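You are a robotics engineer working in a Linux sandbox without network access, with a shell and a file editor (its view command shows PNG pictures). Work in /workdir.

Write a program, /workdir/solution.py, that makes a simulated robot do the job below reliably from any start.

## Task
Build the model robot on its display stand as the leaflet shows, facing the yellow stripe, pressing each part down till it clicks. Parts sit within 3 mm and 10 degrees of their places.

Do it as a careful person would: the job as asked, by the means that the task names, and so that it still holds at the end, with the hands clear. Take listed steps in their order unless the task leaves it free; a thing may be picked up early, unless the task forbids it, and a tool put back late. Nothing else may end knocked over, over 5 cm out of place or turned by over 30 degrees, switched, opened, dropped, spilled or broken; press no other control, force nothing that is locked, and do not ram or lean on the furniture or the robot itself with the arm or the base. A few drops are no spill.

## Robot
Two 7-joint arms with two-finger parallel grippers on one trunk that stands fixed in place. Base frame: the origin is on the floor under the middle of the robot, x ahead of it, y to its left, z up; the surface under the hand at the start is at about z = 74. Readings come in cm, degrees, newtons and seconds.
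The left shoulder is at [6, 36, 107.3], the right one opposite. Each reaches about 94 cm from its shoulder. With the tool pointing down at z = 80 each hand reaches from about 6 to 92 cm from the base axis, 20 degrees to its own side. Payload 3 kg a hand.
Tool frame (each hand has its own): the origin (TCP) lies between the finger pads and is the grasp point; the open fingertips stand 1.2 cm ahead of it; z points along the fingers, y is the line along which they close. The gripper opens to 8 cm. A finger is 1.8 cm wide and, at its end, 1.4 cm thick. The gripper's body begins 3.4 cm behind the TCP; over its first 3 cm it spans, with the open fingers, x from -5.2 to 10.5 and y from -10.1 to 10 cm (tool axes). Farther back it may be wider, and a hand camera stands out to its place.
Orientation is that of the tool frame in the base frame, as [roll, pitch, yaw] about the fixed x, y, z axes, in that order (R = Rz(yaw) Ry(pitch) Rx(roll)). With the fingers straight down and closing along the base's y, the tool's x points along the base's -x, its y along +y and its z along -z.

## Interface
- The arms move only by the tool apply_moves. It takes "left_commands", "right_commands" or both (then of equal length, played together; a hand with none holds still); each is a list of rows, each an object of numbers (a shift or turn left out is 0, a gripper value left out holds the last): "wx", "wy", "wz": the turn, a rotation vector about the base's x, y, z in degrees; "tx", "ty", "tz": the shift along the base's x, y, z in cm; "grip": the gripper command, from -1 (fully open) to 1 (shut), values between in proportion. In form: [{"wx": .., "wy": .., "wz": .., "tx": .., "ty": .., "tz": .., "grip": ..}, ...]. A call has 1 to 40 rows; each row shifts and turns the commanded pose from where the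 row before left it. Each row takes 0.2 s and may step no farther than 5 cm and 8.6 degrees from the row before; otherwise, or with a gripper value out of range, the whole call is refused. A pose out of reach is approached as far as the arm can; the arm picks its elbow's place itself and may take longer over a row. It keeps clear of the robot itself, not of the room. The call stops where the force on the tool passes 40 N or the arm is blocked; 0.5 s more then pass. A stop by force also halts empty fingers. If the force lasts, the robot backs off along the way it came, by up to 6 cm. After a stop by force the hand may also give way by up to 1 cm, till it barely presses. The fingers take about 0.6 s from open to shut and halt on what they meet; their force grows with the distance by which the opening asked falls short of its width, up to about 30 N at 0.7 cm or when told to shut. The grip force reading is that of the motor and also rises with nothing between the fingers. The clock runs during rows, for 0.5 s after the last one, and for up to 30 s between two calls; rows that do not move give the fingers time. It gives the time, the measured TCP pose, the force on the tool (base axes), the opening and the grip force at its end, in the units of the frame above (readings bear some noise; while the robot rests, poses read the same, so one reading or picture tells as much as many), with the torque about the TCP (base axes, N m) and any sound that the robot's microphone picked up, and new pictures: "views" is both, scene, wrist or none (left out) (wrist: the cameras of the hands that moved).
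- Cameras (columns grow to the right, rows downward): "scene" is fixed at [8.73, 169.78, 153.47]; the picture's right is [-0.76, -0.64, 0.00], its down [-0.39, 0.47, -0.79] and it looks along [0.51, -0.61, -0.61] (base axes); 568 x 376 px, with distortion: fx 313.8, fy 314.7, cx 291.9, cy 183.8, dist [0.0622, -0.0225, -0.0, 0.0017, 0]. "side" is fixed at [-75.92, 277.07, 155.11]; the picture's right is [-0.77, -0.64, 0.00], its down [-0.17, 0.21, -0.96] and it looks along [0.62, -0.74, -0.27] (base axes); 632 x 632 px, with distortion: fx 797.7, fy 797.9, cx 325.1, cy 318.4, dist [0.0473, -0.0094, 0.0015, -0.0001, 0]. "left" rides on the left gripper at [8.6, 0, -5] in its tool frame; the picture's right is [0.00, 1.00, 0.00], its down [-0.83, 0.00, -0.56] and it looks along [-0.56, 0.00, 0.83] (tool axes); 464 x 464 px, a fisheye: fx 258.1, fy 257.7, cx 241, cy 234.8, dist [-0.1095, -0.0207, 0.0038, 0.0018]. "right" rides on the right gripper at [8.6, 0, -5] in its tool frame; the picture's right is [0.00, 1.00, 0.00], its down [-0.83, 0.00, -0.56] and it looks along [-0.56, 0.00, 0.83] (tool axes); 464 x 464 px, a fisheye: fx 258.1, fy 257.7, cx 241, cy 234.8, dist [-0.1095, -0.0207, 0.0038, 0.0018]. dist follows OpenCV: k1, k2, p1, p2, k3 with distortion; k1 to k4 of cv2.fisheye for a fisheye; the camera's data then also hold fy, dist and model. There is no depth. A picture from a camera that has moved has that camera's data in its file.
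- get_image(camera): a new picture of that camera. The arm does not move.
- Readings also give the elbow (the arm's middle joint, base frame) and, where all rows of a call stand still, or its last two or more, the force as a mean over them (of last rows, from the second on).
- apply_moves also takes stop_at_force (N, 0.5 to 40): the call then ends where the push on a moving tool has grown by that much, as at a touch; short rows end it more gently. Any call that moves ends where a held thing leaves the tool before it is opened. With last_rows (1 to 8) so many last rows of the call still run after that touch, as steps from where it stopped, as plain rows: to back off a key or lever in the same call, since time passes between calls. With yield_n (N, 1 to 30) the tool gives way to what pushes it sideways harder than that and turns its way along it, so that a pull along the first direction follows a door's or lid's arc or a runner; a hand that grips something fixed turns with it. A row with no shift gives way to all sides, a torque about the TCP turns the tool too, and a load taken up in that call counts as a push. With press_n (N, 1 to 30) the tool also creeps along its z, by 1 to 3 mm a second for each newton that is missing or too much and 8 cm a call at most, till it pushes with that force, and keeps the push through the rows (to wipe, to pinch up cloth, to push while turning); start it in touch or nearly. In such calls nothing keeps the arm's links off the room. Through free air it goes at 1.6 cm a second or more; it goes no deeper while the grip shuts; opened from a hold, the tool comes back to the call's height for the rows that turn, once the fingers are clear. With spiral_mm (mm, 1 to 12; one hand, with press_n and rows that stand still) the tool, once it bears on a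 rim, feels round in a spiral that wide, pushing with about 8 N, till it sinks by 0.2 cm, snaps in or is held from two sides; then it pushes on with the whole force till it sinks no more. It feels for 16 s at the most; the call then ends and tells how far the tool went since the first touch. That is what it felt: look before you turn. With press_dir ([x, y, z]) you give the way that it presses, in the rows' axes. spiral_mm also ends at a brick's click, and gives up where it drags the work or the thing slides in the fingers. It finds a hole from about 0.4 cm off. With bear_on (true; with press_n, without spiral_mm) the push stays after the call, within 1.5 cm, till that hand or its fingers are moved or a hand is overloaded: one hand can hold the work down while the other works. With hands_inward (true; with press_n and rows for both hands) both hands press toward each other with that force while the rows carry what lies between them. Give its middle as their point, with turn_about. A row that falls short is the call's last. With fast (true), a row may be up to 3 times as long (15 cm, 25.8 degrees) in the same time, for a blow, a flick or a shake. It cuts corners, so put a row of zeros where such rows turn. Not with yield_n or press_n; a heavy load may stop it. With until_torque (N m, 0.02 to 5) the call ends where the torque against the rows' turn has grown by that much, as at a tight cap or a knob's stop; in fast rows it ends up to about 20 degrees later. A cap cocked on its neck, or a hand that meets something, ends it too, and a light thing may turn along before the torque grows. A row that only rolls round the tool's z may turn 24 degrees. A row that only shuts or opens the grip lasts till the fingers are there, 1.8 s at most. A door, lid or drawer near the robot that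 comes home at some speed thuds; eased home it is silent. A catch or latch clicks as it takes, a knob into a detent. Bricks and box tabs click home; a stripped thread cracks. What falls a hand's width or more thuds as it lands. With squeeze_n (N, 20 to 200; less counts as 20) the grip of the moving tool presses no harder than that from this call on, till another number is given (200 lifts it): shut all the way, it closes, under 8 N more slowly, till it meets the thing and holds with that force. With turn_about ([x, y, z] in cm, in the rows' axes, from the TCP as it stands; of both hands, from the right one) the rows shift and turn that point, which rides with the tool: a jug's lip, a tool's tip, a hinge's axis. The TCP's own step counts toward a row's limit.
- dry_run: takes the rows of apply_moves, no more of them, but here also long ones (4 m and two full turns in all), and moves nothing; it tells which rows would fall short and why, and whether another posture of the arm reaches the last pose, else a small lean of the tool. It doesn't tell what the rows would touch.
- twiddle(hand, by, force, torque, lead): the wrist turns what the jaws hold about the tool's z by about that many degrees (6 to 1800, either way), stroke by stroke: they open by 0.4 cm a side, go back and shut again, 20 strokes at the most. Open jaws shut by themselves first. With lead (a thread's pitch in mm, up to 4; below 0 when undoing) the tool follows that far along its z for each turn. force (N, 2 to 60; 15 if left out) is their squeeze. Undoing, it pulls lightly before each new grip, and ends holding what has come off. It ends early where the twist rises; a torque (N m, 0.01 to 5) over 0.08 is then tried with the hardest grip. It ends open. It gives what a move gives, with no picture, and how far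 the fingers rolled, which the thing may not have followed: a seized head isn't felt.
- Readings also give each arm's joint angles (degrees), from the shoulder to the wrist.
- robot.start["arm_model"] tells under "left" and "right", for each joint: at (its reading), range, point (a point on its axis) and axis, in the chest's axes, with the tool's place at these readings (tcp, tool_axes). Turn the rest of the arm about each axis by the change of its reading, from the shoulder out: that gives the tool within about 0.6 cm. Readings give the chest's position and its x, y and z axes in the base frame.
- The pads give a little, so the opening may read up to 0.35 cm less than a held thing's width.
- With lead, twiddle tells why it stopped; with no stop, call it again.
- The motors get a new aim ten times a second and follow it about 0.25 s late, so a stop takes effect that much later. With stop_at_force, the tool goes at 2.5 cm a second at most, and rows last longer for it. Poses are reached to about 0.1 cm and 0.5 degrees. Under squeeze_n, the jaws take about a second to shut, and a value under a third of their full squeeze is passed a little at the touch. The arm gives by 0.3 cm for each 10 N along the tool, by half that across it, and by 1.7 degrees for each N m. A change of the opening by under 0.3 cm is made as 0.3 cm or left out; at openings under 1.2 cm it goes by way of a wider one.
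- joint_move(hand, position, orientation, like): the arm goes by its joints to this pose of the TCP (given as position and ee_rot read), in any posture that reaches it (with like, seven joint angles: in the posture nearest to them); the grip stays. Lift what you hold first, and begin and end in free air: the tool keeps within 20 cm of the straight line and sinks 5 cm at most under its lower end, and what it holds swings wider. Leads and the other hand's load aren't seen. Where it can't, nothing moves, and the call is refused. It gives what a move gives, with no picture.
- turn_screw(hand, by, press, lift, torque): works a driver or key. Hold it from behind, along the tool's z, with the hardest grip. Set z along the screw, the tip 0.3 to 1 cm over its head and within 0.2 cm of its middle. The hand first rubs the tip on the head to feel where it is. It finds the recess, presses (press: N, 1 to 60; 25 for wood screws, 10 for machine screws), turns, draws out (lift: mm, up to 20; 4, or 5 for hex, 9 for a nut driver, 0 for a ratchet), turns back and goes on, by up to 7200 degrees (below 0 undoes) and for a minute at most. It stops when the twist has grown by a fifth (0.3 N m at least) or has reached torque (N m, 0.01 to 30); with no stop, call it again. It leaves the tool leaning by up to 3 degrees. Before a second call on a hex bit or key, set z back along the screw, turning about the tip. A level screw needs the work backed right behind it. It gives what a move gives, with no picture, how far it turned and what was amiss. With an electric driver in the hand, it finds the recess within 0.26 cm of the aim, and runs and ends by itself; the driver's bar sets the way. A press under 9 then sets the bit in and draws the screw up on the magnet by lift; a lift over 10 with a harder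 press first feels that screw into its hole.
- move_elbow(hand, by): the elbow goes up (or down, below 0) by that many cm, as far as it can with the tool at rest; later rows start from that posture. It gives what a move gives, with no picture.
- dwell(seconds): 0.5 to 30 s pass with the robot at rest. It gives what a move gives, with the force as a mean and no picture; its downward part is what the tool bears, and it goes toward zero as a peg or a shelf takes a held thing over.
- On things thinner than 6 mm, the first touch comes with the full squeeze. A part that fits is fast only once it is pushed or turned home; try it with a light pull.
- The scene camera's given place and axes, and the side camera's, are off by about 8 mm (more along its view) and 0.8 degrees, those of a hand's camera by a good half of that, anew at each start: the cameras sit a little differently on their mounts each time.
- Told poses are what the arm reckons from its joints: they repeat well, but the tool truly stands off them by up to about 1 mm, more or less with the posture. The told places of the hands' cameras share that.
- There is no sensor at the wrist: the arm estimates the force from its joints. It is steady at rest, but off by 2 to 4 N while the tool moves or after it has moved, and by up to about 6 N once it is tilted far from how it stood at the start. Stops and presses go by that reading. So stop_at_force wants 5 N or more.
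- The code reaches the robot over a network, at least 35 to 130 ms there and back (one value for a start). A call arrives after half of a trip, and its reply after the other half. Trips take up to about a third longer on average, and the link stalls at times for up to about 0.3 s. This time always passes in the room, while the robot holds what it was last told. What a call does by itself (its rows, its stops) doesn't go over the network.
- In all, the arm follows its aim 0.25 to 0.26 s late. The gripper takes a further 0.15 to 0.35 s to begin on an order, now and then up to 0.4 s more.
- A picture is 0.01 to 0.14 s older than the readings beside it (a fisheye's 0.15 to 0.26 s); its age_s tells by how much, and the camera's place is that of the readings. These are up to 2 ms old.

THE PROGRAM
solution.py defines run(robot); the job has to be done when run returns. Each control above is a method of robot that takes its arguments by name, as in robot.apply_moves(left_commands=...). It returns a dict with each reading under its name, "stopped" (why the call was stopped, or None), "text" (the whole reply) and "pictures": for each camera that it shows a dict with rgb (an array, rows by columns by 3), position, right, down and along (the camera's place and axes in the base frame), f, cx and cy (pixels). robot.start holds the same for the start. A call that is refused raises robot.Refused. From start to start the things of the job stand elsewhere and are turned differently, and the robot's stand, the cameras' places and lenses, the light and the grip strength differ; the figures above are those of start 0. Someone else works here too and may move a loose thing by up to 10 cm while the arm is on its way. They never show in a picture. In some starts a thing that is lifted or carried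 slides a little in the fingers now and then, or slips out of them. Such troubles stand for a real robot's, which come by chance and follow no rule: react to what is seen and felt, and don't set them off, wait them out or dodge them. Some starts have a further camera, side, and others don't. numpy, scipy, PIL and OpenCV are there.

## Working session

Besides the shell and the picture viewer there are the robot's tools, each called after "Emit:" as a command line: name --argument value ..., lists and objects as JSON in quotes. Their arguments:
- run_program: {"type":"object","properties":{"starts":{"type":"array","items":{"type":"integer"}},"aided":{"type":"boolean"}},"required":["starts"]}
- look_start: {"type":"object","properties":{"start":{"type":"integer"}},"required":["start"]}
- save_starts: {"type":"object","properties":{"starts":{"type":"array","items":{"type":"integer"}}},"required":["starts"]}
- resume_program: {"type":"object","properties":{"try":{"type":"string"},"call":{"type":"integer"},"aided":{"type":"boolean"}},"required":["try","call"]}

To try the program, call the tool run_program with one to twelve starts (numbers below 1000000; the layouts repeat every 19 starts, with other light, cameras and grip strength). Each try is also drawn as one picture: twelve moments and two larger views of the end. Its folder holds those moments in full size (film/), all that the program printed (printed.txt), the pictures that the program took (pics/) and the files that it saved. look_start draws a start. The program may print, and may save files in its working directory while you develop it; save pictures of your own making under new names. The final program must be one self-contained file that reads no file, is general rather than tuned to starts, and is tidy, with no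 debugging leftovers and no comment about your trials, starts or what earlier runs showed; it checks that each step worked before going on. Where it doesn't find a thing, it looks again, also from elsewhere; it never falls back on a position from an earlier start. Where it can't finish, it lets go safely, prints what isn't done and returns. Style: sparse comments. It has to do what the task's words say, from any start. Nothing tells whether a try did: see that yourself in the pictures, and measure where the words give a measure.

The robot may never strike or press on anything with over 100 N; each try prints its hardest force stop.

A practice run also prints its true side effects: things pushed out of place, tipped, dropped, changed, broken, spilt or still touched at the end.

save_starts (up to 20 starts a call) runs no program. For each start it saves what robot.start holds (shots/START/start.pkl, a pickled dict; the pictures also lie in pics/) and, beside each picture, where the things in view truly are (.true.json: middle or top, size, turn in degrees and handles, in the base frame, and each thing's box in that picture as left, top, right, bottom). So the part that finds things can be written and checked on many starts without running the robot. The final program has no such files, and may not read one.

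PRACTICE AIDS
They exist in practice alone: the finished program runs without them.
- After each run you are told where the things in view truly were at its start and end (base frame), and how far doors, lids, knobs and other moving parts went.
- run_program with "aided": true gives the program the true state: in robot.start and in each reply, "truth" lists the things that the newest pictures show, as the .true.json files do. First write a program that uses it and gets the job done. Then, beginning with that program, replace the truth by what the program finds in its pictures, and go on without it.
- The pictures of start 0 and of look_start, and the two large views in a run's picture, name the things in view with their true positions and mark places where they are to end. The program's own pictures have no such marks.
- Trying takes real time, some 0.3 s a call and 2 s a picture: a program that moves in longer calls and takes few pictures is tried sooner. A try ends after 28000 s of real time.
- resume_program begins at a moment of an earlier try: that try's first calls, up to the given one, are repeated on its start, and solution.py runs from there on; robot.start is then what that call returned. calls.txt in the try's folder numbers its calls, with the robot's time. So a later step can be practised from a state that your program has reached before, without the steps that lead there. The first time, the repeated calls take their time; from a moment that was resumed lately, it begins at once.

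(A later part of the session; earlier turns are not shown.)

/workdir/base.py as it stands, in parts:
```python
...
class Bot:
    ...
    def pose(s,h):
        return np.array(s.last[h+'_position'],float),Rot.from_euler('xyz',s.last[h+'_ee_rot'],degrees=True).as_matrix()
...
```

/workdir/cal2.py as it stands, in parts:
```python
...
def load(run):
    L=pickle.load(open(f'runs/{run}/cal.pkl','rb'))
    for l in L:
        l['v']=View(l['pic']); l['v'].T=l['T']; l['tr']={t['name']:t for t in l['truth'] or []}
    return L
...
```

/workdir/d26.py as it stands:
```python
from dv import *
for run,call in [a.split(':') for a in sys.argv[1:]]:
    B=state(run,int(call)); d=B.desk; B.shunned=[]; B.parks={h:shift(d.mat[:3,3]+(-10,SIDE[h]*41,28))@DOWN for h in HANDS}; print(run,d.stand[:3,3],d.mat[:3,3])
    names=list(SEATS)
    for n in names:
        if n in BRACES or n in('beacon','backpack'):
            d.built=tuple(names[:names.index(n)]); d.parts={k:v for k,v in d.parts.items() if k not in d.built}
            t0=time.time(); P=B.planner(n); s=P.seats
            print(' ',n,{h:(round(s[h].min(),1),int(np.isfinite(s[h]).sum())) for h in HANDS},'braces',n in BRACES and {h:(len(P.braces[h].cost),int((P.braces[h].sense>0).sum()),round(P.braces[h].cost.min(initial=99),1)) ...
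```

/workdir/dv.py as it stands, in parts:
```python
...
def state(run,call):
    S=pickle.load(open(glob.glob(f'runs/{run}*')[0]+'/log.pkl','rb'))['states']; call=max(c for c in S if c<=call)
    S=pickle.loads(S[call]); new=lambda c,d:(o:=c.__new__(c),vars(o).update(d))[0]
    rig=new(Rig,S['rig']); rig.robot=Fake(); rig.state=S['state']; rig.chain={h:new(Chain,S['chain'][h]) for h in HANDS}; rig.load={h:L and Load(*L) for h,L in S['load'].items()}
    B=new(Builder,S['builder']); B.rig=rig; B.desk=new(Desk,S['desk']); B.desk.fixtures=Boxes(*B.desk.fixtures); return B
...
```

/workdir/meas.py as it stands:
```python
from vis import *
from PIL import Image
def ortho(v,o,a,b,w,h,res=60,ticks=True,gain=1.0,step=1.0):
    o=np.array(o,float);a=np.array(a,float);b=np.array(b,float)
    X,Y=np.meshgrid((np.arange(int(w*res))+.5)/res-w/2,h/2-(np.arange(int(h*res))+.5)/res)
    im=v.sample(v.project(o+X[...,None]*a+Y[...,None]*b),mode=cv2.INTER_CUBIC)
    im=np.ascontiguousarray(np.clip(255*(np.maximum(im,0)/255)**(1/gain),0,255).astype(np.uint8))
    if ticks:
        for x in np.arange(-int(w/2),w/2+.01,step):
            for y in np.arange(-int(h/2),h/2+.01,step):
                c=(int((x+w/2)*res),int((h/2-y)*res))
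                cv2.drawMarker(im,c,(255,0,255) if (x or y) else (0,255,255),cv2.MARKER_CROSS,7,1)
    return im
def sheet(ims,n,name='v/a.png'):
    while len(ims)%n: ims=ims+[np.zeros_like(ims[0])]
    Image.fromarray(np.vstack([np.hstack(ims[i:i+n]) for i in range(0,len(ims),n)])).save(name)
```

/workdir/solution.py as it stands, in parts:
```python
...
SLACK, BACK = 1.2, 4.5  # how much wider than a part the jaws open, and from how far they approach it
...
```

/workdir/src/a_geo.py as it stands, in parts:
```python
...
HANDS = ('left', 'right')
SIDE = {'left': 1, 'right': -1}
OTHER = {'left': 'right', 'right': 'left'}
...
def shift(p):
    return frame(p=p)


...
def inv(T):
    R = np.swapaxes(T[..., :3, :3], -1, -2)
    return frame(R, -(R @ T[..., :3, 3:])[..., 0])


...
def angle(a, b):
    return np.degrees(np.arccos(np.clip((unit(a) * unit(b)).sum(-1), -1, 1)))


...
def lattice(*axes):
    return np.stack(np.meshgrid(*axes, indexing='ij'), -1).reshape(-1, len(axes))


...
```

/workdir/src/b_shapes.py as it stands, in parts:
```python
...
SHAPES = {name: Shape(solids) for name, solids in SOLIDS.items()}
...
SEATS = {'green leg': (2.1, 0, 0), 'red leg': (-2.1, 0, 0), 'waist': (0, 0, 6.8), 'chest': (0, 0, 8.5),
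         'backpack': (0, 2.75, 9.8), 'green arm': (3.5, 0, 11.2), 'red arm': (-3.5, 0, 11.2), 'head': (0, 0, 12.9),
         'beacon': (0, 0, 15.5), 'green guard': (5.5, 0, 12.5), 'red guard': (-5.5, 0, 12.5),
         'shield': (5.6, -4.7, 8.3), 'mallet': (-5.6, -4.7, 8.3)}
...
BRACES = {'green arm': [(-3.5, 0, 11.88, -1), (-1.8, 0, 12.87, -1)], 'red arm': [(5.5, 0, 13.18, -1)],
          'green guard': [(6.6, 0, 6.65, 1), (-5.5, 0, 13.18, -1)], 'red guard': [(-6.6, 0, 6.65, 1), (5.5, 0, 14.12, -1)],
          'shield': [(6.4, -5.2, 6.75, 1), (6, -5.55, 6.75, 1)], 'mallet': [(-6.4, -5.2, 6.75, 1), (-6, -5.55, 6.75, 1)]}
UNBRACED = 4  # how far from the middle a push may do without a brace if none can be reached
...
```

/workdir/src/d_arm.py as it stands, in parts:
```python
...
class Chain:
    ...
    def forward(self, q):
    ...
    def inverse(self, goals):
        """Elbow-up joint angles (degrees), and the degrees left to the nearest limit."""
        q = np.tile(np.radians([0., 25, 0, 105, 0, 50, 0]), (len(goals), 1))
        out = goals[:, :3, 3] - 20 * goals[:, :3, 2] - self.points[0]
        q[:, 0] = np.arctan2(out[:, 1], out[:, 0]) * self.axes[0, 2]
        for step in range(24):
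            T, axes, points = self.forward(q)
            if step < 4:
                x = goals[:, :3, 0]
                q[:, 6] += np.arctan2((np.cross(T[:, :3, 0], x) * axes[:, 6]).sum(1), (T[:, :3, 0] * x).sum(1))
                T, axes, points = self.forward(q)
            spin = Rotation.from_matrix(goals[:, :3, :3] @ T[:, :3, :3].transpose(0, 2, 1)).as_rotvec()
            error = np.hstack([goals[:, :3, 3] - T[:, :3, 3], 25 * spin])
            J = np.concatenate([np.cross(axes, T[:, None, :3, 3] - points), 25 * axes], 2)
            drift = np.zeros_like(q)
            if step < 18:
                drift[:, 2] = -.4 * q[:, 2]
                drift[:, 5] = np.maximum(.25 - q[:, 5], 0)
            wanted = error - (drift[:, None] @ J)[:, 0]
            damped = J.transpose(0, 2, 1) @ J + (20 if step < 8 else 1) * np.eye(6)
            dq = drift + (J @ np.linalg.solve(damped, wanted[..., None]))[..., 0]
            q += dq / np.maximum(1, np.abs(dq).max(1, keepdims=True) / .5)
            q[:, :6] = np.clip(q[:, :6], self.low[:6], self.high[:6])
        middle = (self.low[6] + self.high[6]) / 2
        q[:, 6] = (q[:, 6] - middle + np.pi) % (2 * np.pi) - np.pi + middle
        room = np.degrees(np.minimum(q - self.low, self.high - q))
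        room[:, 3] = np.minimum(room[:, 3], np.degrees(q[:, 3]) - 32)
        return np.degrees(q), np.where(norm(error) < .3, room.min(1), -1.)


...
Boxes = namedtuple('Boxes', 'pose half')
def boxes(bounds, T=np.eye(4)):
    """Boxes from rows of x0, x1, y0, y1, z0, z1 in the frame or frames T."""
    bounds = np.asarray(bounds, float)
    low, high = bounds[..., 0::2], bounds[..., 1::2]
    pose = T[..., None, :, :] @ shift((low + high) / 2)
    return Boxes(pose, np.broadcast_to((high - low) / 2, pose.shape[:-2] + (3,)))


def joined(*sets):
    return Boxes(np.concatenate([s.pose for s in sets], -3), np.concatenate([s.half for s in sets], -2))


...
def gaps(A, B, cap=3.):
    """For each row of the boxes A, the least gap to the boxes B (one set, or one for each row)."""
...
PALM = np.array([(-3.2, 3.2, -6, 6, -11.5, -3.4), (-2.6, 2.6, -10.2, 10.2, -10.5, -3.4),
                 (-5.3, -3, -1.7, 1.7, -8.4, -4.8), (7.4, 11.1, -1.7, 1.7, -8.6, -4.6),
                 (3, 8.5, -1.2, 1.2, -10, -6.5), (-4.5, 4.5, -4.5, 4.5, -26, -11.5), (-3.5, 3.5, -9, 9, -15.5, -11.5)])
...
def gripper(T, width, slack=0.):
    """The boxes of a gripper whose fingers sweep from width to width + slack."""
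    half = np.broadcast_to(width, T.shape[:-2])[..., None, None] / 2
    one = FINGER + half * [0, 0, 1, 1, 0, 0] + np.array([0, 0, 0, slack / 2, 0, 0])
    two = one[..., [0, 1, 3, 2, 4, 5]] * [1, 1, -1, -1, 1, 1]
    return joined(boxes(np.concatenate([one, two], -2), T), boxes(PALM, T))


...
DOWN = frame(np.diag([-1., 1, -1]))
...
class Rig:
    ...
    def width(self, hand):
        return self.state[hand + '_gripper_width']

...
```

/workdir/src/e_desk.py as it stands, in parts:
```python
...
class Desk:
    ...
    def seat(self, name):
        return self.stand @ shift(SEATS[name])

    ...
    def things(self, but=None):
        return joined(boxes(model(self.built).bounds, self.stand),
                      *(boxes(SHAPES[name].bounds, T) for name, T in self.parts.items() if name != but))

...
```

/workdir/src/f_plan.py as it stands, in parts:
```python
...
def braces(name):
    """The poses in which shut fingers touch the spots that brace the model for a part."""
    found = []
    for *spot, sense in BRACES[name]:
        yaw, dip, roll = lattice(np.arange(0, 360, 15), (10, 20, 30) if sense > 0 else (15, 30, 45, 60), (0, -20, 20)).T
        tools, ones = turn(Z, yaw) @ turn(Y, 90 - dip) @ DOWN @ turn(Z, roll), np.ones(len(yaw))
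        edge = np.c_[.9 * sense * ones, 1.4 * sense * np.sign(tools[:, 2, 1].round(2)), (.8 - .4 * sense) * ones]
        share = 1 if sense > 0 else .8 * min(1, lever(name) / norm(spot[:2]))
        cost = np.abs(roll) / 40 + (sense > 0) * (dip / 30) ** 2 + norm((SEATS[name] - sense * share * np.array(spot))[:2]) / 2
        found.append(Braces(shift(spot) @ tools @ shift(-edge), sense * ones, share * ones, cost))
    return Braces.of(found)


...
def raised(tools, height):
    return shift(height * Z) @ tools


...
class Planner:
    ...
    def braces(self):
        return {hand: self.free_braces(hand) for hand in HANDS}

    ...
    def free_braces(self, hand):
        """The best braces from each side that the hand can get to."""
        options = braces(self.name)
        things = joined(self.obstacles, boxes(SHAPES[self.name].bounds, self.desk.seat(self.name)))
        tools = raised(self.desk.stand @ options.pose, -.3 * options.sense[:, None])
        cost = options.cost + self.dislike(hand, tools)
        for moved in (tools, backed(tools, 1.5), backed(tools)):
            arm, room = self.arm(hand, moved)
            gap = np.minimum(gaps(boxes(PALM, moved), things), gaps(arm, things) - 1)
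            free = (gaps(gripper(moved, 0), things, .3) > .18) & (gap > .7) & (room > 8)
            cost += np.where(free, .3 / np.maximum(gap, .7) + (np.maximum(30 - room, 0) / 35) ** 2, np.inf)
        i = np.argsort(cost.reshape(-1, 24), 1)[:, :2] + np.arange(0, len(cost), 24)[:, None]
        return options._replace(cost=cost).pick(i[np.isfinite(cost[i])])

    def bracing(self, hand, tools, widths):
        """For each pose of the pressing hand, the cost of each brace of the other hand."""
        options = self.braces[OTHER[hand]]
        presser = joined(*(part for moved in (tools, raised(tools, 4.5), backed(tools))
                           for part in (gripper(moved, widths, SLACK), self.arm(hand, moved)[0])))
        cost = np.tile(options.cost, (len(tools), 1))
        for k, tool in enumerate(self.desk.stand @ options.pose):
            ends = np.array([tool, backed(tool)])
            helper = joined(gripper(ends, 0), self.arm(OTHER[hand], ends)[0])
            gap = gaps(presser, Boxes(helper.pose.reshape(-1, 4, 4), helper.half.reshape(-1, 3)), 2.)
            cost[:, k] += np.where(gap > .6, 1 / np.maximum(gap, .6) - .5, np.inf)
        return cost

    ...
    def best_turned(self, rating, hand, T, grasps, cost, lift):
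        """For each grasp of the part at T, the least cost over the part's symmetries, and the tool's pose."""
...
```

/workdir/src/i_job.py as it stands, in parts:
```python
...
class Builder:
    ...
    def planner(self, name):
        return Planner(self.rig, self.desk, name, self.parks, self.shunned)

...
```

```bash
cd /workdir && python3 - <<'EOF'
def sub(path, old, new, count=1):
    s=open(path).read(); assert s.count(old)>=1, (path, old[:50]); open(path,'w').write(s.replace(old,new,count))
sub('src/b_shapes.py',"""          'shield': [(6.4, -5.2, 6.75, 1), (6, -5.55, 6.75, 1)], 'mallet': [(-6.4, -5.2, 6.75, 1), (-6, -5.55, 6.75, 1)]}""",
"""          'shield': [(6.45, -4.9, 6.75, 1), (6.45, -4.5, 6.75, 1), (6.73, -3.6, 6.63, 1)],
          'mallet': [(-6.45, -5.1, 6.75, 1), (-6, -5.58, 6.75, 1), (-6.45, -4.5, 6.75, 1)]}""")
sub('src/f_plan.py',"np.array(spot))[:2]) / 2","np.array(spot))[:2]) ** 2 / 1.5")
s=open('d26.py').read()
s=s.replace("round(s[h].min(),1)","round(float(s[h].min()),1)").replace("round(P.braces[h].cost.min(initial=99),1)","round(float(P.braces[h].cost.min(initial=99)),1)").replace("if n in BRACES or n in('beacon','backpack'):","if n in os.environ.get('ONLY',str(BRACES)):").replace("from dv import *","from dv import *\nimport os")
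s=s.replace("    names=list(SEATS)\n","    names=list(SEATS); print('  posts',(inv(d.stand)@d.fixtures.pose[8:])[:,:3,3].round(1).tolist(),2*d.fixtures.half[8:,2],'leaflet',(inv(d.mat)@d.fixtures.pose[7])[:3,3],d.fixtures.half[7])\n")
open('d26.py','w').write(s)
EOF
export OMP_NUM_THREADS=1; ONLY='shield mallet' python3 d26.py 015_start26:100 015_start22:100 015_start20:100 015_start19:100; python3 - <<'EOF'
import json,glob
for n in range(19):
    T={}
    for f in glob.glob(f'/workdir/shots/{n}/pics/*.true.json'):
        for t in json.load(open(f))['things']: T[t['name']]=t
    print(n,[(k,T[k]['centre'],T[k]['yaw']) for k in T if 'stand' in k], [k for k in T if not any(w in k for w in('leg','arm','guard','robot','beacon','stand'))] if n==0 else '')
EOF
```

```text
015_start26 [56.99  0.03 76.2 ] [53.45 -0.01 74.8 ]
  posts [[33.1, -9.5, -0.5], [38.8, 3.2, 0.5]] [1.9 3.9] leaflet [ 27.32 -20.3   11.19] [ 3.  26.7 17. ]
  shield {'left': (inf, 0), 'right': (inf, 0)} braces {'left': (0, 0, 99.0), 'right': (4, 4, 2.0)} 2s
  mallet {'left': (inf, 0), 'right': (3.9, 28)} braces {'left': (18, 18, 1.1), 'right': (13, 13, 1.1)} 3s
015_start22 [72.02 -9.94 76.2 ] [68.49 -9.96 74.8 ]
  posts [[33.0, -9.5, -0.3], [38.8, 3.1, 0.5]] [2.3 3.9] leaflet [ 27.32 -20.3   11.19] [ 3.  26.7 17. ]
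  shield {'left': (inf, 0), 'right': (inf, 0)} braces {'left': (0, 0, 99.0), 'right': (4, 4, 2.0)} 1s
  mallet {'left': (inf, 0), 'right': (4.0, 147)} braces {'left': (16, 16, 1.1), 'right': (12, 12, 1.1)} 3s
015_start20 [61.98  4.99 76.2 ] [58.45  4.96 74.8 ]
  posts [[33.0, -9.5, -0.3], [38.8, 3.1, 0.5]] [2.3 3.9] leaflet [ 27.12 -20.3   11.19] [ 3.  26.7 17. ]
  shield {'left': (inf, 0), 'right': (inf, 0)} braces {'left': (0, 0, 99.0), 'right': (6, 6, 1.7)} 1s
  mallet {'left': (inf, 0), 'right': (3.8, 177)} braces {'left': (16, 16, 1.1), 'right': (13, 13, 1.1)} 3s
015_start19 [66.96 -0.   76.2 ] [63.43 -0.01 74.8 ]
  posts [[33.0, -9.5, -0.3], [38.8, 3.1, 0.5]] [2.3 3.9] leaflet [26.42  0.   11.19] [ 3. 56. 17.]
  shield {'left': (7.1, 9), 'right': (inf, 0)} braces {'left': (0, 0, 99.0), 'right': (7, 7, 1.7)} 1s
  mallet {'left': (inf, 0), 'right': (3.9, 171)} braces {'left': (16, 16, 1.1), 'right': (13, 13, 1.1)} 3s
0 [] ['five hundred yen coin', 'fifty yen coin']
1 [('display stand', [62.0, 5.0, 75.8], -90.0)] 
2 [('display stand', [72.0, 0.0, 75.8], -90.0)] 
3 [('display stand', [72.0, -10.0, 75.8], -90.0)] 
4 [] 
5 [('display stand', [77.0, 5.0, 75.8], -90.0)] 
6 [('display stand', [57.0, -10.0, 75.8], -90.0)] 
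7 [] 
8 [] 
9 [('display stand', [67.0, 0.0, 75.8], -90.0)] 
10 [] 
11 [('display stand', [72.0, -10.0, 75.8], -90.0)] 
12 [] 
13 [] 
14 [] 
15 [] 
16 [] 
17 [('display stand', [72.0, 10.0, 75.8], -90.0)] 
18 [('display stand', [72.0, 0.0, 75.8], -90.0)] 
```

```bash
cd /workdir && cat > d28.py <<'EOF'
from dv import *
run,n,hand=sys.argv[1:4]
B=state(run,100); d=B.desk; B.shunned=[]; names=list(SEATS); B.parks={h:shift(d.mat[:3,3]+(-10,SIDE[h]*41,28))@DOWN for h in HANDS}
d.built=tuple(names[:names.index(n)]); d.parts={}
P=B.planner(n); G=P.grasps
def say(G): return f'close {"xyz"[np.abs(G[:3,1]).argmax()]} at {G[:3,3].round(2)} dir {G[:3,2].round(1)} cam {G[:3,0].round(1)}'
c,tools=P.best_turned(P.strain,hand,d.seat(n),G,G.cost+G.seat_cost,4.5)
o=P.braces[OTHER[hand]]
for k in range(len(o.cost)): print('brace',say(o.pose[k]),round(o.cost[k],1))
print(np.isfinite(G.seat_cost).sum(),np.isfinite(c).sum())
for i in np.argsort(c)[:14]:
    if not np.isfinite(c[i]): break
    t=tools[i][None]; out=[]
    for k in range(len(o.cost)):
        h=(d.stand@o.pose[k])[None]; H=joined(gripper(h,0),P.arm(OTHER[hand],h)[0]); A=joined(gripper(t,G.width[i],SLACK),P.arm(hand,t)[0])
        M=np.array([[gaps(Boxes(A.pose[:,a:a+1],A.half[:,a:a+1]),Boxes(H.pose[0,b:b+1],H.half[0,b:b+1]))[0] for b in range(H.pose.shape[1])] for a in range(A.pose.shape[1])])
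        out.append((round(float(M.min()),1),*map(int,np.unravel_index(M.argmin(),M.shape))))
    print(round(c[i],1),say(G.pose[i]),out)
EOF
export OMP_NUM_THREADS=1; python3 d28.py 015_start26 shield left
```

```text
brace close y at [ 6.79 -3.77  5.52] dir [-1.  -0.3 -0.2] cam [-0.2  0.3  0.9] 1.7
brace close y at [ 6.79 -3.37  5.52] dir [-1.  -0.3 -0.2] cam [-0.2  0.3  0.9] 1.7
brace close y at [ 7.28 -3.49  5.64] dir [-0.9  0.  -0.3] cam [-0.3  0.3  0.9] 2.0
brace close y at [ 7.28 -3.6   5.81] dir [-1.   0.  -0.2] cam [-0.2  0.   1. ] 2.2
brace close y at [ 7.26 -3.46  5.81] dir [-1.  -0.3 -0.2] cam [-0.2 -0.   1. ] 2.2
brace close y at [ 7.79 -2.84  5.52] dir [-0.9  0.2 -0.3] cam [-0.2  0.4  0.9] 3.2
1061 24
2.9 close x at [0.   0.27 1.88] dir [ 0.   0.3 -1. ] cam [0.  1.  0.3] [(-0.3, 7, 13), (-0.2, 7, 13), (-2.7, 7, 13), (-2.5, 7, 9), (-1.7, 6, 9), (-2.7, 7, 13)]
3.1 close x at [0.   0.34 1.64] dir [ 0.   0.3 -1. ] cam [0.  1.  0.3] [(-0.5, 7, 13), (-0.3, 7, 13), (-2.8, 7, 13), (-2.5, 7, 9), (-1.7, 6, 9), (-2.8, 7, 13)]
3.5 close x at [0.   0.21 2.13] dir [ 0.   0.3 -1. ] cam [0.  1.  0.3] [(-0.2, 7, 13), (0.0, 7, 13), (-2.5, 7, 13), (-2.4, 7, 9), (-1.7, 6, 9), (-2.6, 7, 13)]
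3.5 close x at [0.   0.27 1.88] dir [ 0.   0.3 -1. ] cam [ 0.  -1.  -0.3] [(-0.3, 7, 13), (-0.2, 7, 13), (-2.7, 7, 13), (-2.5, 7, 9), (-1.7, 6, 9), (-2.7, 7, 13)]
3.7 close x at [0.   0.34 1.64] dir [ 0.   0.3 -1. ] cam [ 0.  -1.  -0.3] [(-0.5, 7, 13), (-0.3, 7, 13), (-2.8, 7, 13), (-2.5, 7, 9), (-1.7, 6, 9), (-2.8, 7, 13)]
4.1 close x at [0.   0.21 2.13] dir [ 0.   0.3 -1. ] cam [ 0.  -1.  -0.3] [(-0.2, 7, 13), (0.0, 7, 13), (-2.5, 7, 13), (-2.4, 7, 9), (-1.7, 6, 9), (-2.6, 7, 13)]
4.2 close y at [-0.  -1.3  3. ] dir [ 0.  0. -1.] cam [-1.  0. -0.] [(-0.2, 6, 9), (-0.2, 6, 9), (-1.0, 6, 9), (-1.0, 8, 9), (-0.1, 8, 9), (0.1, 6, 9)]
4.2 close y at [-0.   -1.3   3.25] dir [ 0.  0. -1.] cam [-1.  0. -0.] [(-0.2, 6, 9), (-0.2, 6, 9), (-1.0, 6, 9), (-1.0, 8, 9), (-0.1, 8, 9), (0.1, 6, 9)]
4.5 close y at [-0.  -1.3  3.5] dir [ 0.  0. -1.] cam [-1.  0. -0.] [(-0.2, 6, 9), (-0.2, 6, 9), (-1.0, 6, 9), (-1.0, 8, 9), (-0.1, 8, 9), (0.1, 6, 9)]
4.6 close y at [ 0.25 -1.3   3.  ] dir [ 0.  0. -1.] cam [-1.  0. -0.] [(-0.5, 6, 9), (-0.4, 6, 9), (-1.2, 6, 9), (-1.0, 8, 9), (-0.1, 8, 9), (-0.2, 6, 9)]
4.6 close y at [ 0.25 -1.3   3.25] dir [ 0.  0. -1.] cam [-1.  0. -0.] [(-0.5, 6, 9), (-0.4, 6, 9), (-1.2, 6, 9), (-1.0, 8, 9), (-0.1, 8, 9), (-0.2, 6, 9)]
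4.8 close y at [-0.   -1.3   3.75] dir [ 0.  0. -1.] cam [-1.  0. -0.] [(-0.2, 6, 9), (-0.2, 6, 9), (-1.0, 6, 9), (-0.9, 8, 9), (-0.1, 8, 9), (0.1, 6, 9)]
4.8 close y at [ 0.25 -1.3   3.5 ] dir [ 0.  0. -1.] cam [-1.  0. -0.] [(-0.5, 6, 9), (-0.4, 6, 9), (-1.2, 6, 9), (-1.0, 8, 9), (-0.1, 8, 9), (-0.2, 6, 9)]
5.1 close y at [ 0.25 -1.3   3.75] dir [ 0.  0. -1.] cam [-1.  0. -0.] [(-0.5, 6, 9), (-0.4, 6, 9), (-1.2, 6, 9), (-0.9, 8, 9), (-0.1, 8, 9), (-0.2, 6, 9)]
```

```bash
cd /workdir && python3 - <<'EOF'
def sub(path, old, new, count=1):
    s=open(path).read(); assert s.count(old)>=1, (path, old[:50]); open(path,'w').write(s.replace(old,new,count))
sub('src/f_plan.py',"(10, 20, 30) if sense > 0","(4, 10, 20, 30) if sense > 0")
sub('src/f_plan.py',"1)[:, :2] + np.arange(0, len(cost), 24)","1)[:, :3] + np.arange(0, len(cost), 24)")
sub('src/f_plan.py',"np.where(gap > .6, 1 / np.maximum(gap, .6) - .5, np.inf)","np.where(gap > .4, 1 / np.maximum(gap, .4) - .5, np.inf)")
EOF
export OMP_NUM_THREADS=1; python3 d28.py 015_start26 shield left | head -18;  cat > d29.py <<'EOF'
from dv import *
B=state('015_start26',100); d=B.desk; B.shunned=[]; names=list(SEATS); d.parts={}; s0,m0,f0=d.stand,d.mat,d.fixtures
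for x,y in ((57,-10),(57,10),(62,0),(67,-10),(67,10),(72,0),(77,-10),(77,10)):
    D=shift([x-s0[0,3],y-s0[1,3],0]); d.stand,d.mat,d.fixtures=D@s0,D@m0,Boxes(D@f0.pose,f0.half); B.parks={h:shift(d.mat[:3,3]+(-10,SIDE[h]*41,28))@DOWN for h in HANDS}; row=f'{x} {y:3}'
    for n in BRACES:
        d.built=tuple(names[:names.index(n)]); s=B.planner(n).seats
        row+=f"  {n} {s['left'].min():4.1f} {s['right'].min():4.1f}"
    print(row)
EOF
python3 d29.py
```

```text
brace close y at [ 6.79 -3.77  5.52] dir [-1.  -0.3 -0.2] cam [-0.2  0.3  0.9] 1.7
brace close y at [ 6.79 -3.37  5.52] dir [-1.  -0.3 -0.2] cam [-0.2  0.3  0.9] 1.7
brace close y at [ 7.28 -3.49  5.64] dir [-0.9  0.  -0.3] cam [-0.3  0.3  0.9] 2.0
brace close y at [ 7.28 -3.6   5.81] dir [-1.   0.  -0.2] cam [-0.2  0.   1. ] 2.2
brace close y at [ 7.26 -3.46  5.81] dir [-1.  -0.3 -0.2] cam [-0.2 -0.   1. ] 2.2
brace close y at [ 7.41 -3.6   5.92] dir [-0.9  0.  -0.3] cam [-0.3  0.   0.9] 2.6
brace close y at [ 7.79 -2.84  5.52] dir [-0.9  0.2 -0.3] cam [-0.2  0.4  0.9] 3.2
1061 24
2.9 close x at [0.   0.27 1.88] dir [ 0.   0.3 -1. ] cam [0.  1.  0.3] [(-0.3, 7, 13), (-0.2, 7, 13), (-2.7, 7, 13), (-2.5, 7, 9), (-1.7, 6, 9), (-2.9, 6, 9), (-2.7, 7, 13)]
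3.1 close x at [0.   0.34 1.64] dir [ 0.   0.3 -1. ] cam [0.  1.  0.3] [(-0.5, 7, 13), (-0.3, 7, 13), (-2.8, 7, 13), (-2.5, 7, 9), (-1.7, 6, 9), (-2.9, 6, 9), (-2.8, 7, 13)]
3.5 close x at [0.   0.21 2.13] dir [ 0.   0.3 -1. ] cam [0.  1.  0.3] [(-0.2, 7, 13), (0.0, 7, 13), (-2.5, 7, 13), (-2.4, 7, 9), (-1.7, 6, 9), (-2.9, 6, 9), (-2.6, 7, 13)]
3.5 close x at [0.   0.27 1.88] dir [ 0.   0.3 -1. ] cam [ 0.  -1.  -0.3] [(-0.3, 7, 13), (-0.2, 7, 13), (-2.7, 7, 13), (-2.5, 7, 9), (-1.7, 6, 9), (-2.9, 6, 9), (-2.7, 7, 13)]
3.7 close x at [0.   0.34 1.64] dir [ 0.   0.3 -1. ] cam [ 0.  -1.  -0.3] [(-0.5, 7, 13), (-0.3, 7, 13), (-2.8, 7, 13), (-2.5, 7, 9), (-1.7, 6, 9), (-2.9, 6, 9), (-2.8, 7, 13)]
4.1 close x at [0.   0.21 2.13] dir [ 0.   0.3 -1. ] cam [ 0.  -1.  -0.3] [(-0.2, 7, 13), (0.0, 7, 13), (-2.5, 7, 13), (-2.4, 7, 9), (-1.7, 6, 9), (-2.9, 6, 9), (-2.6, 7, 13)]
4.2 close y at [-0.  -1.3  3. ] dir [ 0.  0. -1.] cam [-1.  0. -0.] [(-0.2, 6, 9), (-0.2, 6, 9), (-1.0, 6, 9), (-1.0, 8, 9), (-0.1, 8, 9), (-1.0, 8, 9), (0.1, 6, 9)]
4.2 close y at [-0.   -1.3   3.25] dir [ 0.  0. -1.] cam [-1.  0. -0.] [(-0.2, 6, 9), (-0.2, 6, 9), (-1.0, 6, 9), (-1.0, 8, 9), (-0.1, 8, 9), (-1.0, 8, 9), (0.1, 6, 9)]
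4.5 close y at [-0.  -1.3  3.5] dir [ 0.  0. -1.] cam [-1.  0. -0.] [(-0.2, 6, 9), (-0.2, 6, 9), (-1.0, 6, 9), (-1.0, 8, 9), (-0.1, 8, 9), (-1.0, 8, 9), (0.1, 6, 9)]
4.6 close y at [ 0.25 -1.3   3.  ] dir [ 0.  0. -1.] cam [-1.  0. -0.] [(-0.5, 6, 9), (-0.4, 6, 9), (-1.2, 6, 9), (-1.0, 8, 9), (-0.1, 8, 9), (-1.1, 6, 9), (-0.2, 6, 9)]
57 -10  green arm 10.6  4.5  red arm  4.7 10.9  green guard  3.1  2.6  red guard  2.6  2.9  shield  7.1  inf  mallet  inf  3.8
57  10  green arm 10.6  4.5  red arm  4.7 10.9  green guard  3.1  2.6  red guard  2.6  2.9  shield 13.0  inf  mallet  9.7  3.7
62   0  green arm 10.6  4.5  red arm  4.7 10.9  green guard  3.1  2.6  red guard  2.6  3.0  shield  7.1  inf  mallet  9.7  3.8
67 -10  green arm 11.0  4.5  red arm  4.7 10.9  green guard  3.8  2.6  red guard  2.6  3.2  shield  7.1  inf  mallet  inf  4.0
67  10  green arm 10.6  4.5  red arm  4.7 11.3  green guard  3.2  2.6  red guard  2.6  3.8  shield 12.9  inf  mallet  5.8  3.9
72   0  green arm 10.6  4.5  red arm  4.7 10.9  green guard  3.6  2.6  red guard  2.6  3.6  shield  7.1  inf  mallet 11.1  4.0
77 -10  green arm  inf  4.5  red arm  7.2 10.9  green guard  inf  2.6  red guard  3.9  3.5  shield  inf  inf  mallet  inf  3.9
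77  10  green arm 10.6  6.9  red arm  4.7  inf  green guard  3.7  3.9  red guard  2.6  inf  shield  7.1  inf  mallet  3.5  4.6
```

```bash
cd /workdir && cat > d30.py <<'EOF'
from dv import *
B=state('015_start26',100); d=B.desk; B.shunned=[]; names=list(SEATS); d.parts={}; s0,m0,f0=d.stand,d.mat,d.fixtures
n='shield'; d.built=tuple(names[:names.index(n)])
for x,y in ((57,10),(77,-10)):
    D=shift([x-s0[0,3],y-s0[1,3],0]); d.stand,d.mat,d.fixtures=D@s0,D@m0,Boxes(D@f0.pose,f0.half)
    P=B.planner(n); things=joined(P.obstacles, boxes(SHAPES[n].bounds, d.seat(n)))
    o=braces(n); tools=raised(d.stand@o.pose,-.3*o.sense[:,None]); yaw,dip,roll=np.tile(lattice(np.arange(0,360,15),(4,10,20,30),(0,-20,20)).T,3)
    g=gaps(gripper(tools,0),things,.3); print(x,y)
    for i in np.flatnonzero(g>.15):
        t=tools[i][None]; A,room=P.arm('right',t); A=joined(boxes(PALM,t),A); q=B.rig.chain['right'].inverse(t)[0][0]
        M=np.array([[gaps(Boxes(A.pose[:,a:a+1],A.half[:,a:a+1]),Boxes(things.pose[b:b+1],things.half[b:b+1]))[0] for b in range(12)] for a in range(A.pose.shape[1])])
        if abs((yaw[i]+180)%360-180)<50: print(' ',i//288,yaw[i],dip[i],roll[i],round(g[i],2),'room',room.round(),q.round(),M.min(1).round(1),M.argmin(1)[7:10])
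EOF
export OMP_NUM_THREADS=1; python3 d30.py | cut -c1-170
```

```text
57 10
  0 15 4 20 0.24 room [51.] [ 17.  48.   5. 108.  92.  81.  44.] [1.8 0.9 1.3 3.  3.  1.6 1.  1.6 3.  3.  1.6 1. ] [0 0 0]
  0 15 10 20 0.28 room [54.] [ 19.  45.   3. 109.  91.  76.  46.] [2.2 1.4 2.  3.  3.  2.9 2.3 3.  3.  3.  2.9 2.3] [0 0 0]
  0 15 20 20 0.27 room [58.] [ 22.  41.   2. 111.  88.  67.  50.] [3.  2.3 3.  3.  3.  3.  3.  3.  3.  3.  3.  3. ] [0 0 0]
  1 0 4 20 0.19 room [19.] [-36.  80.  64. 117.  63.  26.  41.] [ 1.8  0.9  1.3  3.   3.   1.6  1.   1.8 -2.9  3.   1.6  1. ] [0 6 0]
  1 0 10 20 0.15 room [57.] [ 15.  41.   9. 117. 106.  67.  39.] [2.2 1.4 2.  3.  3.  2.9 2.3 3.  3.  3.  2.9 2.3] [0 0 0]
  1 0 20 20 0.26 room [55.] [ 23.  37.   4. 119. 105.  59.  44.] [3.  2.3 3.  3.  3.  3.  3.  3.  3.  3.  3.  3. ] [0 0 0]
  1 0 30 20 0.24 room [55.] [ 27.  34.   3. 119. 101.  49.  51.] [3. 3. 3. 3. 3. 3. 3. 3. 3. 3. 3. 3.] [0 0 0]
  1 15 4 20 0.28 room [50.] [ 17.  49.   5. 107.  92.  81.  45.] [1.8 0.9 1.3 3.  3.  1.6 1.  1.6 3.  3.  1.6 1. ] [0 0 0]
  1 15 10 20 0.28 room [54.] [ 19.  45.   3. 108.  90.  76.  46.] [2.2 1.4 2.  3.  3.  2.9 2.3 3.  3.  3.  2.9 2.3] [0 0 0]
  1 15 20 20 0.23 room [58.] [ 22.  41.   2. 111.  87.  67.  50.] [3.  2.3 3.  3.  3.  3.  3.  3.  3.  3.  3.  3. ] [0 0 0]
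  2 0 4 0 0.2 room [55.] [ 19.  43.   4. 117. 109.  77.  18.] [3.  3.  1.9 3.  3.  2.2 3.  2.3 3.  3.  2.2 3. ] [0 0 0]
  2 0 4 20 0.28 room [39.] [-20.  60.  46. 114.  85.  47.  36.] [1.6 0.8 1.2 3.  3.  1.5 0.9 2.1 3.  3.  1.5 0.9] [0 0 0]
  2 0 10 0 0.2 room [56.] [ 21.  40.   3. 118. 108.  70.  20.] [3.  3.  2.5 3.  3.  3.  3.  3.  3.  3.  3.  3. ] [0 0 0]
  2 0 10 20 0.28 room [57.] [ 15.  42.   9. 116. 105.  67.  40.] [2.1 1.2 1.9 3.  3.  2.8 2.2 3.  3.  3.  2.8 2.2] [0 0 0]
  2 0 20 0 0.2 room [55.] [ 24.  36.   3. 119. 105.  60.  25.] [3. 3. 3. 3. 3. 3. 3. 3. 3. 3. 3. 3.] [0 0 0]
  2 0 20 20 0.26 room [57.] [ 22.  38.   4. 117. 104.  59.  45.] [3.  2.2 3.  3.  3.  3.  3.  3.  3.  3.  3.  3. ] [0 0 0]
  2 0 30 0 0.2 room [55.] [ 27.  33.   2. 119. 101.  49.  31.] [3. 3. 3. 3. 3. 3. 3. 3. 3. 3. 3. 3.] [0 0 0]
  2 0 30 20 0.24 room [56.] [ 26.  35.   3. 118.  99.  49.  52.] [3. 3. 3. 3. 3. 3. 3. 3. 3. 3. 3. 3.] [0 0 0]
  2 15 4 0 0.29 room [51.] [ 19.  48.   2. 108.  92.  83.  25.] [2.5 3.  1.9 3.  3.  3.  3.  1.9 3.  3.  3.  3. ] [0 0 0]
  2 15 4 20 0.28 room [50.] [ 16.  49.   5. 105.  91.  81.  46.] [1.6 0.8 1.2 3.  3.  1.5 0.9 1.4 3.  3.  1.5 0.9] [0 0 0]
  2 15 10 0 0.26 room [54.] [ 20.  45.   2. 109.  91.  77.  26.] [3.  3.  2.5 3.  3.  3.  3.  3.  3.  3.  3.  3. ] [0 0 0]
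  2 15 10 20 0.28 room [53.] [ 19.  46.   3. 107.  90.  76.  47.] [2.1 1.2 1.9 3.  3.  2.8 2.2 2.9 3.  3.  2.8 2.2] [0 0 0]
  2 15 20 0 0.2 room [59.] [ 22.  40.   2. 111.  87.  67.  30.] [3. 3. 3. 3. 3. 3. 3. 3. 3. 3. 3. 3.] [0 0 0]
  2 15 20 20 0.27 room [57.] [ 22.  42.   2. 109.  87.  67.  51.] [3.  2.2 3.  3.  3.  3.  3.  3.  3.  3.  3.  3. ] [0 0 0]
  2 30 10 20 0.28 room [47.] [19. 52.  2. 95. 76. 85. 52.] [1.3 0.3 1.9 3.  3.  2.2 1.7 2.6 3.  3.  2.2 1.7] [0 0 0]
  2 345 4 20 0.28 room [-1.] [-49.  99.  62. 123. -57.  -8. 131.] [ 1.6  0.8  1.2  3.   3.   1.1  0.9  0.4 -8.6 -5.   1.1  0.9] [0 6 0]
  2 345 10 20 0.28 room [-1.] [ -43.   99.   59.  121.  -61.  -14. -215.] [ 2.1  1.2  1.9  3.   3.   2.8  2.2 -1.8 -6.1 -7.3  2.8  2.2] [0 6 0]
  2 345 20 20 0.26 room [-15.] [-37.  87.  58. 128. -34. -19. 134.] [ 3.   2.2  3.   3.   3.   3.   3.   2.5 -3.1 -3.2  3.   3. ] [0 6 0]
  2 345 30 20 0.15 room [-12.] [-31.  73.  58. 130. -16. -19. 131.] [3.  3.  3.  3.  3.  3.  3.  3.  0.1 1.3 3.  3. ] [0 6 0]
77 -10
  0 15 4 20 0.24 room [27.] [-3. 72.  2. 61. 74. 98. 66.] [1.8 0.9 1.3 3.  3.  1.6 1.  0.8 3.  0.3 1.6 1. ] [0 0 8]
  0 15 10 20 0.28 room [30.] [-2. 69.  2. 64. 71. 94. 65.] [2.2 1.4 2.  3.  3.  2.9 2.3 2.4 3.  2.6 2.9 2.3] [0 0 8]
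  0 15 20 20 0.27 room [36.] [-0. 63.  1. 70. 65. 86. 66.] [3.  2.3 3.  3.  3.  3.  3.  3.  3.  3.  3.  3. ] [0 0 0]
  1 0 4 20 0.19 room [37.] [-3. 62.  3. 80. 84. 86. 58.] [1.8 0.9 1.3 3.  3.  1.6 1.  1.  3.  3.  1.6 1. ] [0 0 0]
  1 0 10 20 0.15 room [40.] [-2. 59.  3. 82. 82. 81. 59.] [2.2 1.4 2.  3.  3.  2.9 2.3 2.5 3.  3.  2.9 2.3] [0 0 0]
  1 0 20 20 0.26 room [44.] [ 0. 55.  2. 85. 77. 73. 62.] [3.  2.3 3.  3.  3.  3.  3.  3.  3.  3.  3.  3. ] [0 0 0]
  1 0 30 20 0.24 room [48.] [ 2. 51.  2. 88. 70. 65. 66.] [3. 3. 3. 3. 3. 3. 3. 3. 3. 3. 3. 3.] [0 0 0]
  1 15 4 20 0.28 room [26.] [-3. 73.  2. 59. 74. 99. 66.] [1.8 0.9 1.3 3.  3.  1.6 1.  0.8 3.  0.2 1.6 1. ] [0 0 8]
  1 15 10 20 0.28 room [30.] [-2. 69.  2. 63. 71. 94. 66.] [2.2 1.4 2.  3.  3.  2.9 2.3 2.4 3.  2.5 2.9 2.3] [0 0 8]
  1 15 20 20 0.23 room [35.] [-0. 64.  1. 68. 65. 86. 66.] [3.  2.3 3.  3.  3.  3.  3.  3.  3.  3.  3.  3. ] [0 0 0]
  2 0 4 0 0.2 room [37.] [-3. 62.  2. 80. 85. 87. 38.] [3.  3.  1.9 3.  3.  2.2 3.  1.3 3.  3.  2.2 3. ] [0 0 0]
  2 0 4 20 0.28 room [35.] [-3. 64.  3. 77. 84. 86. 60.] [1.6 0.8 1.2 3.  3.  1.5 0.9 0.8 3.  2.9 1.5 0.9] [0 0 0]
  2 0 10 0 0.2 room [40.] [-2. 59.  2. 83. 82. 82. 39.] [3.  3.  2.5 3.  3.  3.  3.  2.8 3.  3.  3.  3. ] [0 0 0]
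  2 0 10 20 0.28 room [38.] [-2. 61.  2. 79. 81. 81. 61.] [2.1 1.2 1.9 3.  3.  2.8 2.2 2.3 3.  3.  2.8 2.2] [0 0 0]
  2 0 20 0 0.2 room [45.] [ 0. 54.  2. 86. 77. 73. 42.] [3. 3. 3. 3. 3. 3. 3. 3. 3. 3. 3. 3.] [0 0 0]
  2 0 20 20 0.26 room [43.] [-0. 56.  2. 83. 76. 73. 63.] [3.  2.2 3.  3.  3.  3.  3.  3.  3.  3.  3.  3. ] [0 0 0]
  2 0 30 0 0.2 room [48.] [ 2. 51.  1. 88. 71. 65. 46.] [3. 3. 3. 3. 3. 3. 3. 3. 3. 3. 3. 3.] [0 0 0]
  2 0 30 20 0.24 room [46.] [ 2. 53.  2. 85. 70. 66. 67.] [3. 3. 3. 3. 3. 3. 3. 3. 3. 3. 3. 3.] [0 0 0]
  2 15 4 0 0.29 room [26.] [-3. 73.  1. 60. 74. 99. 46.] [2.5 3.  1.9 3.  3.  3.  3.  1.1 3.  0.4 3.  3. ] [0 0 8]
  2 15 4 20 0.28 room [22.] [-3. 76.  2. 54. 74. 99. 68.] [1.6 0.8 1.2 3.  3.  1.5 0.9 0.6 3.  0.2 1.5 0.9] [0 0 8]
  2 15 10 0 0.26 room [30.] [-2. 69.  1. 63. 71. 94. 46.] [3.  3.  2.5 3.  3.  3.  3.  2.7 3.  2.7 3.  3. ] [0 0 8]
  2 15 10 20 0.28 room [26.] [-2. 72.  2. 58. 71. 95. 68.] [2.1 1.2 1.9 3.  3.  2.8 2.2 2.2 3.  2.  2.8 2.2] [0 0 8]
  2 15 20 0 0.2 room [36.] [-0. 63.  1. 69. 65. 87. 46.] [3. 3. 3. 3. 3. 3. 3. 3. 3. 3. 3. 3.] [0 0 0]
  2 15 20 20 0.27 room [33.] [-1. 66.  1. 65. 64. 87. 68.] [3.  2.2 3.  3.  3.  3.  3.  3.  3.  3.  3.  3. ] [0 0 0]
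  2 30 10 20 0.28 room [-1.] [ -6.  87.  14.  32.  51. 108.  76.] [1.3 0.3 1.9 3.  3.  2.2 1.7 2.4 3.  1.3 2.2 1.7] [0 0 0]
  2 345 4 20 0.28 room [42.] [-6. 57.  7. 91. 96. 74. 51.] [1.6 0.8 1.2 3.  3.  1.1 0.9 1.1 3.  3.  1.1 0.9] [0 0 0]
  2 345 10 20 0.28 room [45.] [-3. 54.  5. 93. 95. 70. 54.] [2.1 1.2 1.9 3.  3.  2.8 2.2 2.6 3.  3.  2.8 2.2] [0 0 0]
  2 345 20 20 0.26 room [49.] [ 1. 50.  3. 95. 91. 62. 58.] [3.  2.2 3.  3.  3.  3.  3.  3.  3.  3.  3.  3. ] [0 0 0]
  2 345 30 20 0.15 room [52.] [ 3. 47.  2. 96. 84. 53. 64.] [3. 3. 3. 3. 3. 3. 3. 3. 3. 3. 3. 3.] [0 0 0]
```

```bash
cd /workdir && python3 - <<'EOF'
import pickle,numpy as np
for n in range(19):
    s=pickle.load(open(f'shots/{n}/start.pkl','rb')); p=np.array(s['pictures']['scene']['position']); print(n,(p[:2]-(8.73,169.78)).round(0),end=' | ')
print(); print(s['arm_model']['left']['range'])
EOF
cat > d31.py <<'EOF'
from dv import *
B=state('015_start26',100); rng=np.random.default_rng(0)
for h in HANDS:
    ch=B.rig.chain[h]; N=4000
    for name,tl in (('down',(0,62)),('flat',(62,88))):
        q=np.radians(np.c_[rng.uniform(-50,50,N*20),rng.uniform(-30,80,N*20),np.zeros(N*20),rng.uniform(40,135,N*20),rng.uniform(-140,140,N*20),rng.uniform(10,110,N*20),rng.uniform(-150,150,N*20)])
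        T=ch.forward(q)[0]; t=angle(T[:,:3,2],-Z); p=T[:,:3,3]
        k=np.flatnonzero((t>tl[0])&(t<tl[1])&(p[:,2]>75)&(p[:,2]<105)&(p[:,0]>40)&(p[:,0]<85)&(np.abs(p[:,1])<50)&(np.degrees(np.minimum(q-ch.low,ch.high-q)).min(1)>10))[:N]
        t0=time.time(); s,room=ch.inverse(T[k]); print(h,name,len(k),'solved',(room>0).mean().round(3),'elbow up',((room>0)&(np.abs(s[:,2])<15)).mean().round(3),round(time.time()-t0,2))
EOF
export OMP_NUM_THREADS=1; python3 d31.py; python3 - <<'EOF'
def sub(path, old, new, count=1):
    s=open(path).read(); assert s.count(old)>=1, (path, old[:50]); open(path,'w').write(s.replace(old,new,count))
sub('/workdir/src/d_arm.py',"""            if step < 4:
                x = goals[:, :3, 0]
                q[:, 6] += np.arctan2((np.cross(T[:, :3, 0], x) * axes[:, 6]).sum(1), (T[:, :3, 0] * x).sum(1))
                T, axes, points = self.forward(q)
""","""            for joint, column in ((4, 2), (5, 2), (6, 0)) if step < 4 else ():
                now, wanted = (np.cross(axes[:, joint], pose[:, :3, column]) for pose in (T, goals))
                q[:, joint] += np.arctan2((np.cross(now, wanted) * axes[:, joint]).sum(1), (now * wanted).sum(1) + .02)
                T, axes, points = self.forward(q)
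""")
EOF
python3 d31.py
```

```text
0 [0. 0.] | 1 [-35.  26.] | 2 [  65. -232.] | 3 [  67. -243.] | 4 [ -16. -170.] | 5 [63. 35.] | 6 [-25.  16.] | 7 [-4. -2.] | 8 [-77.  81.] | 9 [-27.   3.] | 10 [-45.   2.] | 11 [-25. -10.] | 12 [   6. -232.] | 13 [-66.  15.] | 14 [-41.  15.] | 15 [-36. -20.] | 16 [ 14. -12.] | 17 [71. 42.] | 18 [-17. -29.] | 
[[-164.0, 164.0], [-99.0, 99.0], [-164.0, 164.0], [6.0, 174.0], [-164.0, 164.0], [-33.0, 179.0], [-209.0, 119.0]]
left down 4000 solved 0.99 elbow up 0.937 0.4
left flat 2110 solved 0.951 elbow up 0.865 0.21
right down 4000 solved 0.99 elbow up 0.934 0.4
right flat 2131 solved 0.956 elbow up 0.859 0.22
left down 4000 solved 1.0 elbow up 0.998 0.46
left flat 2110 solved 1.0 elbow up 1.0 0.24
right down 4000 solved 1.0 elbow up 0.998 0.44
right flat 2131 solved 1.0 elbow up 1.0 0.23
```

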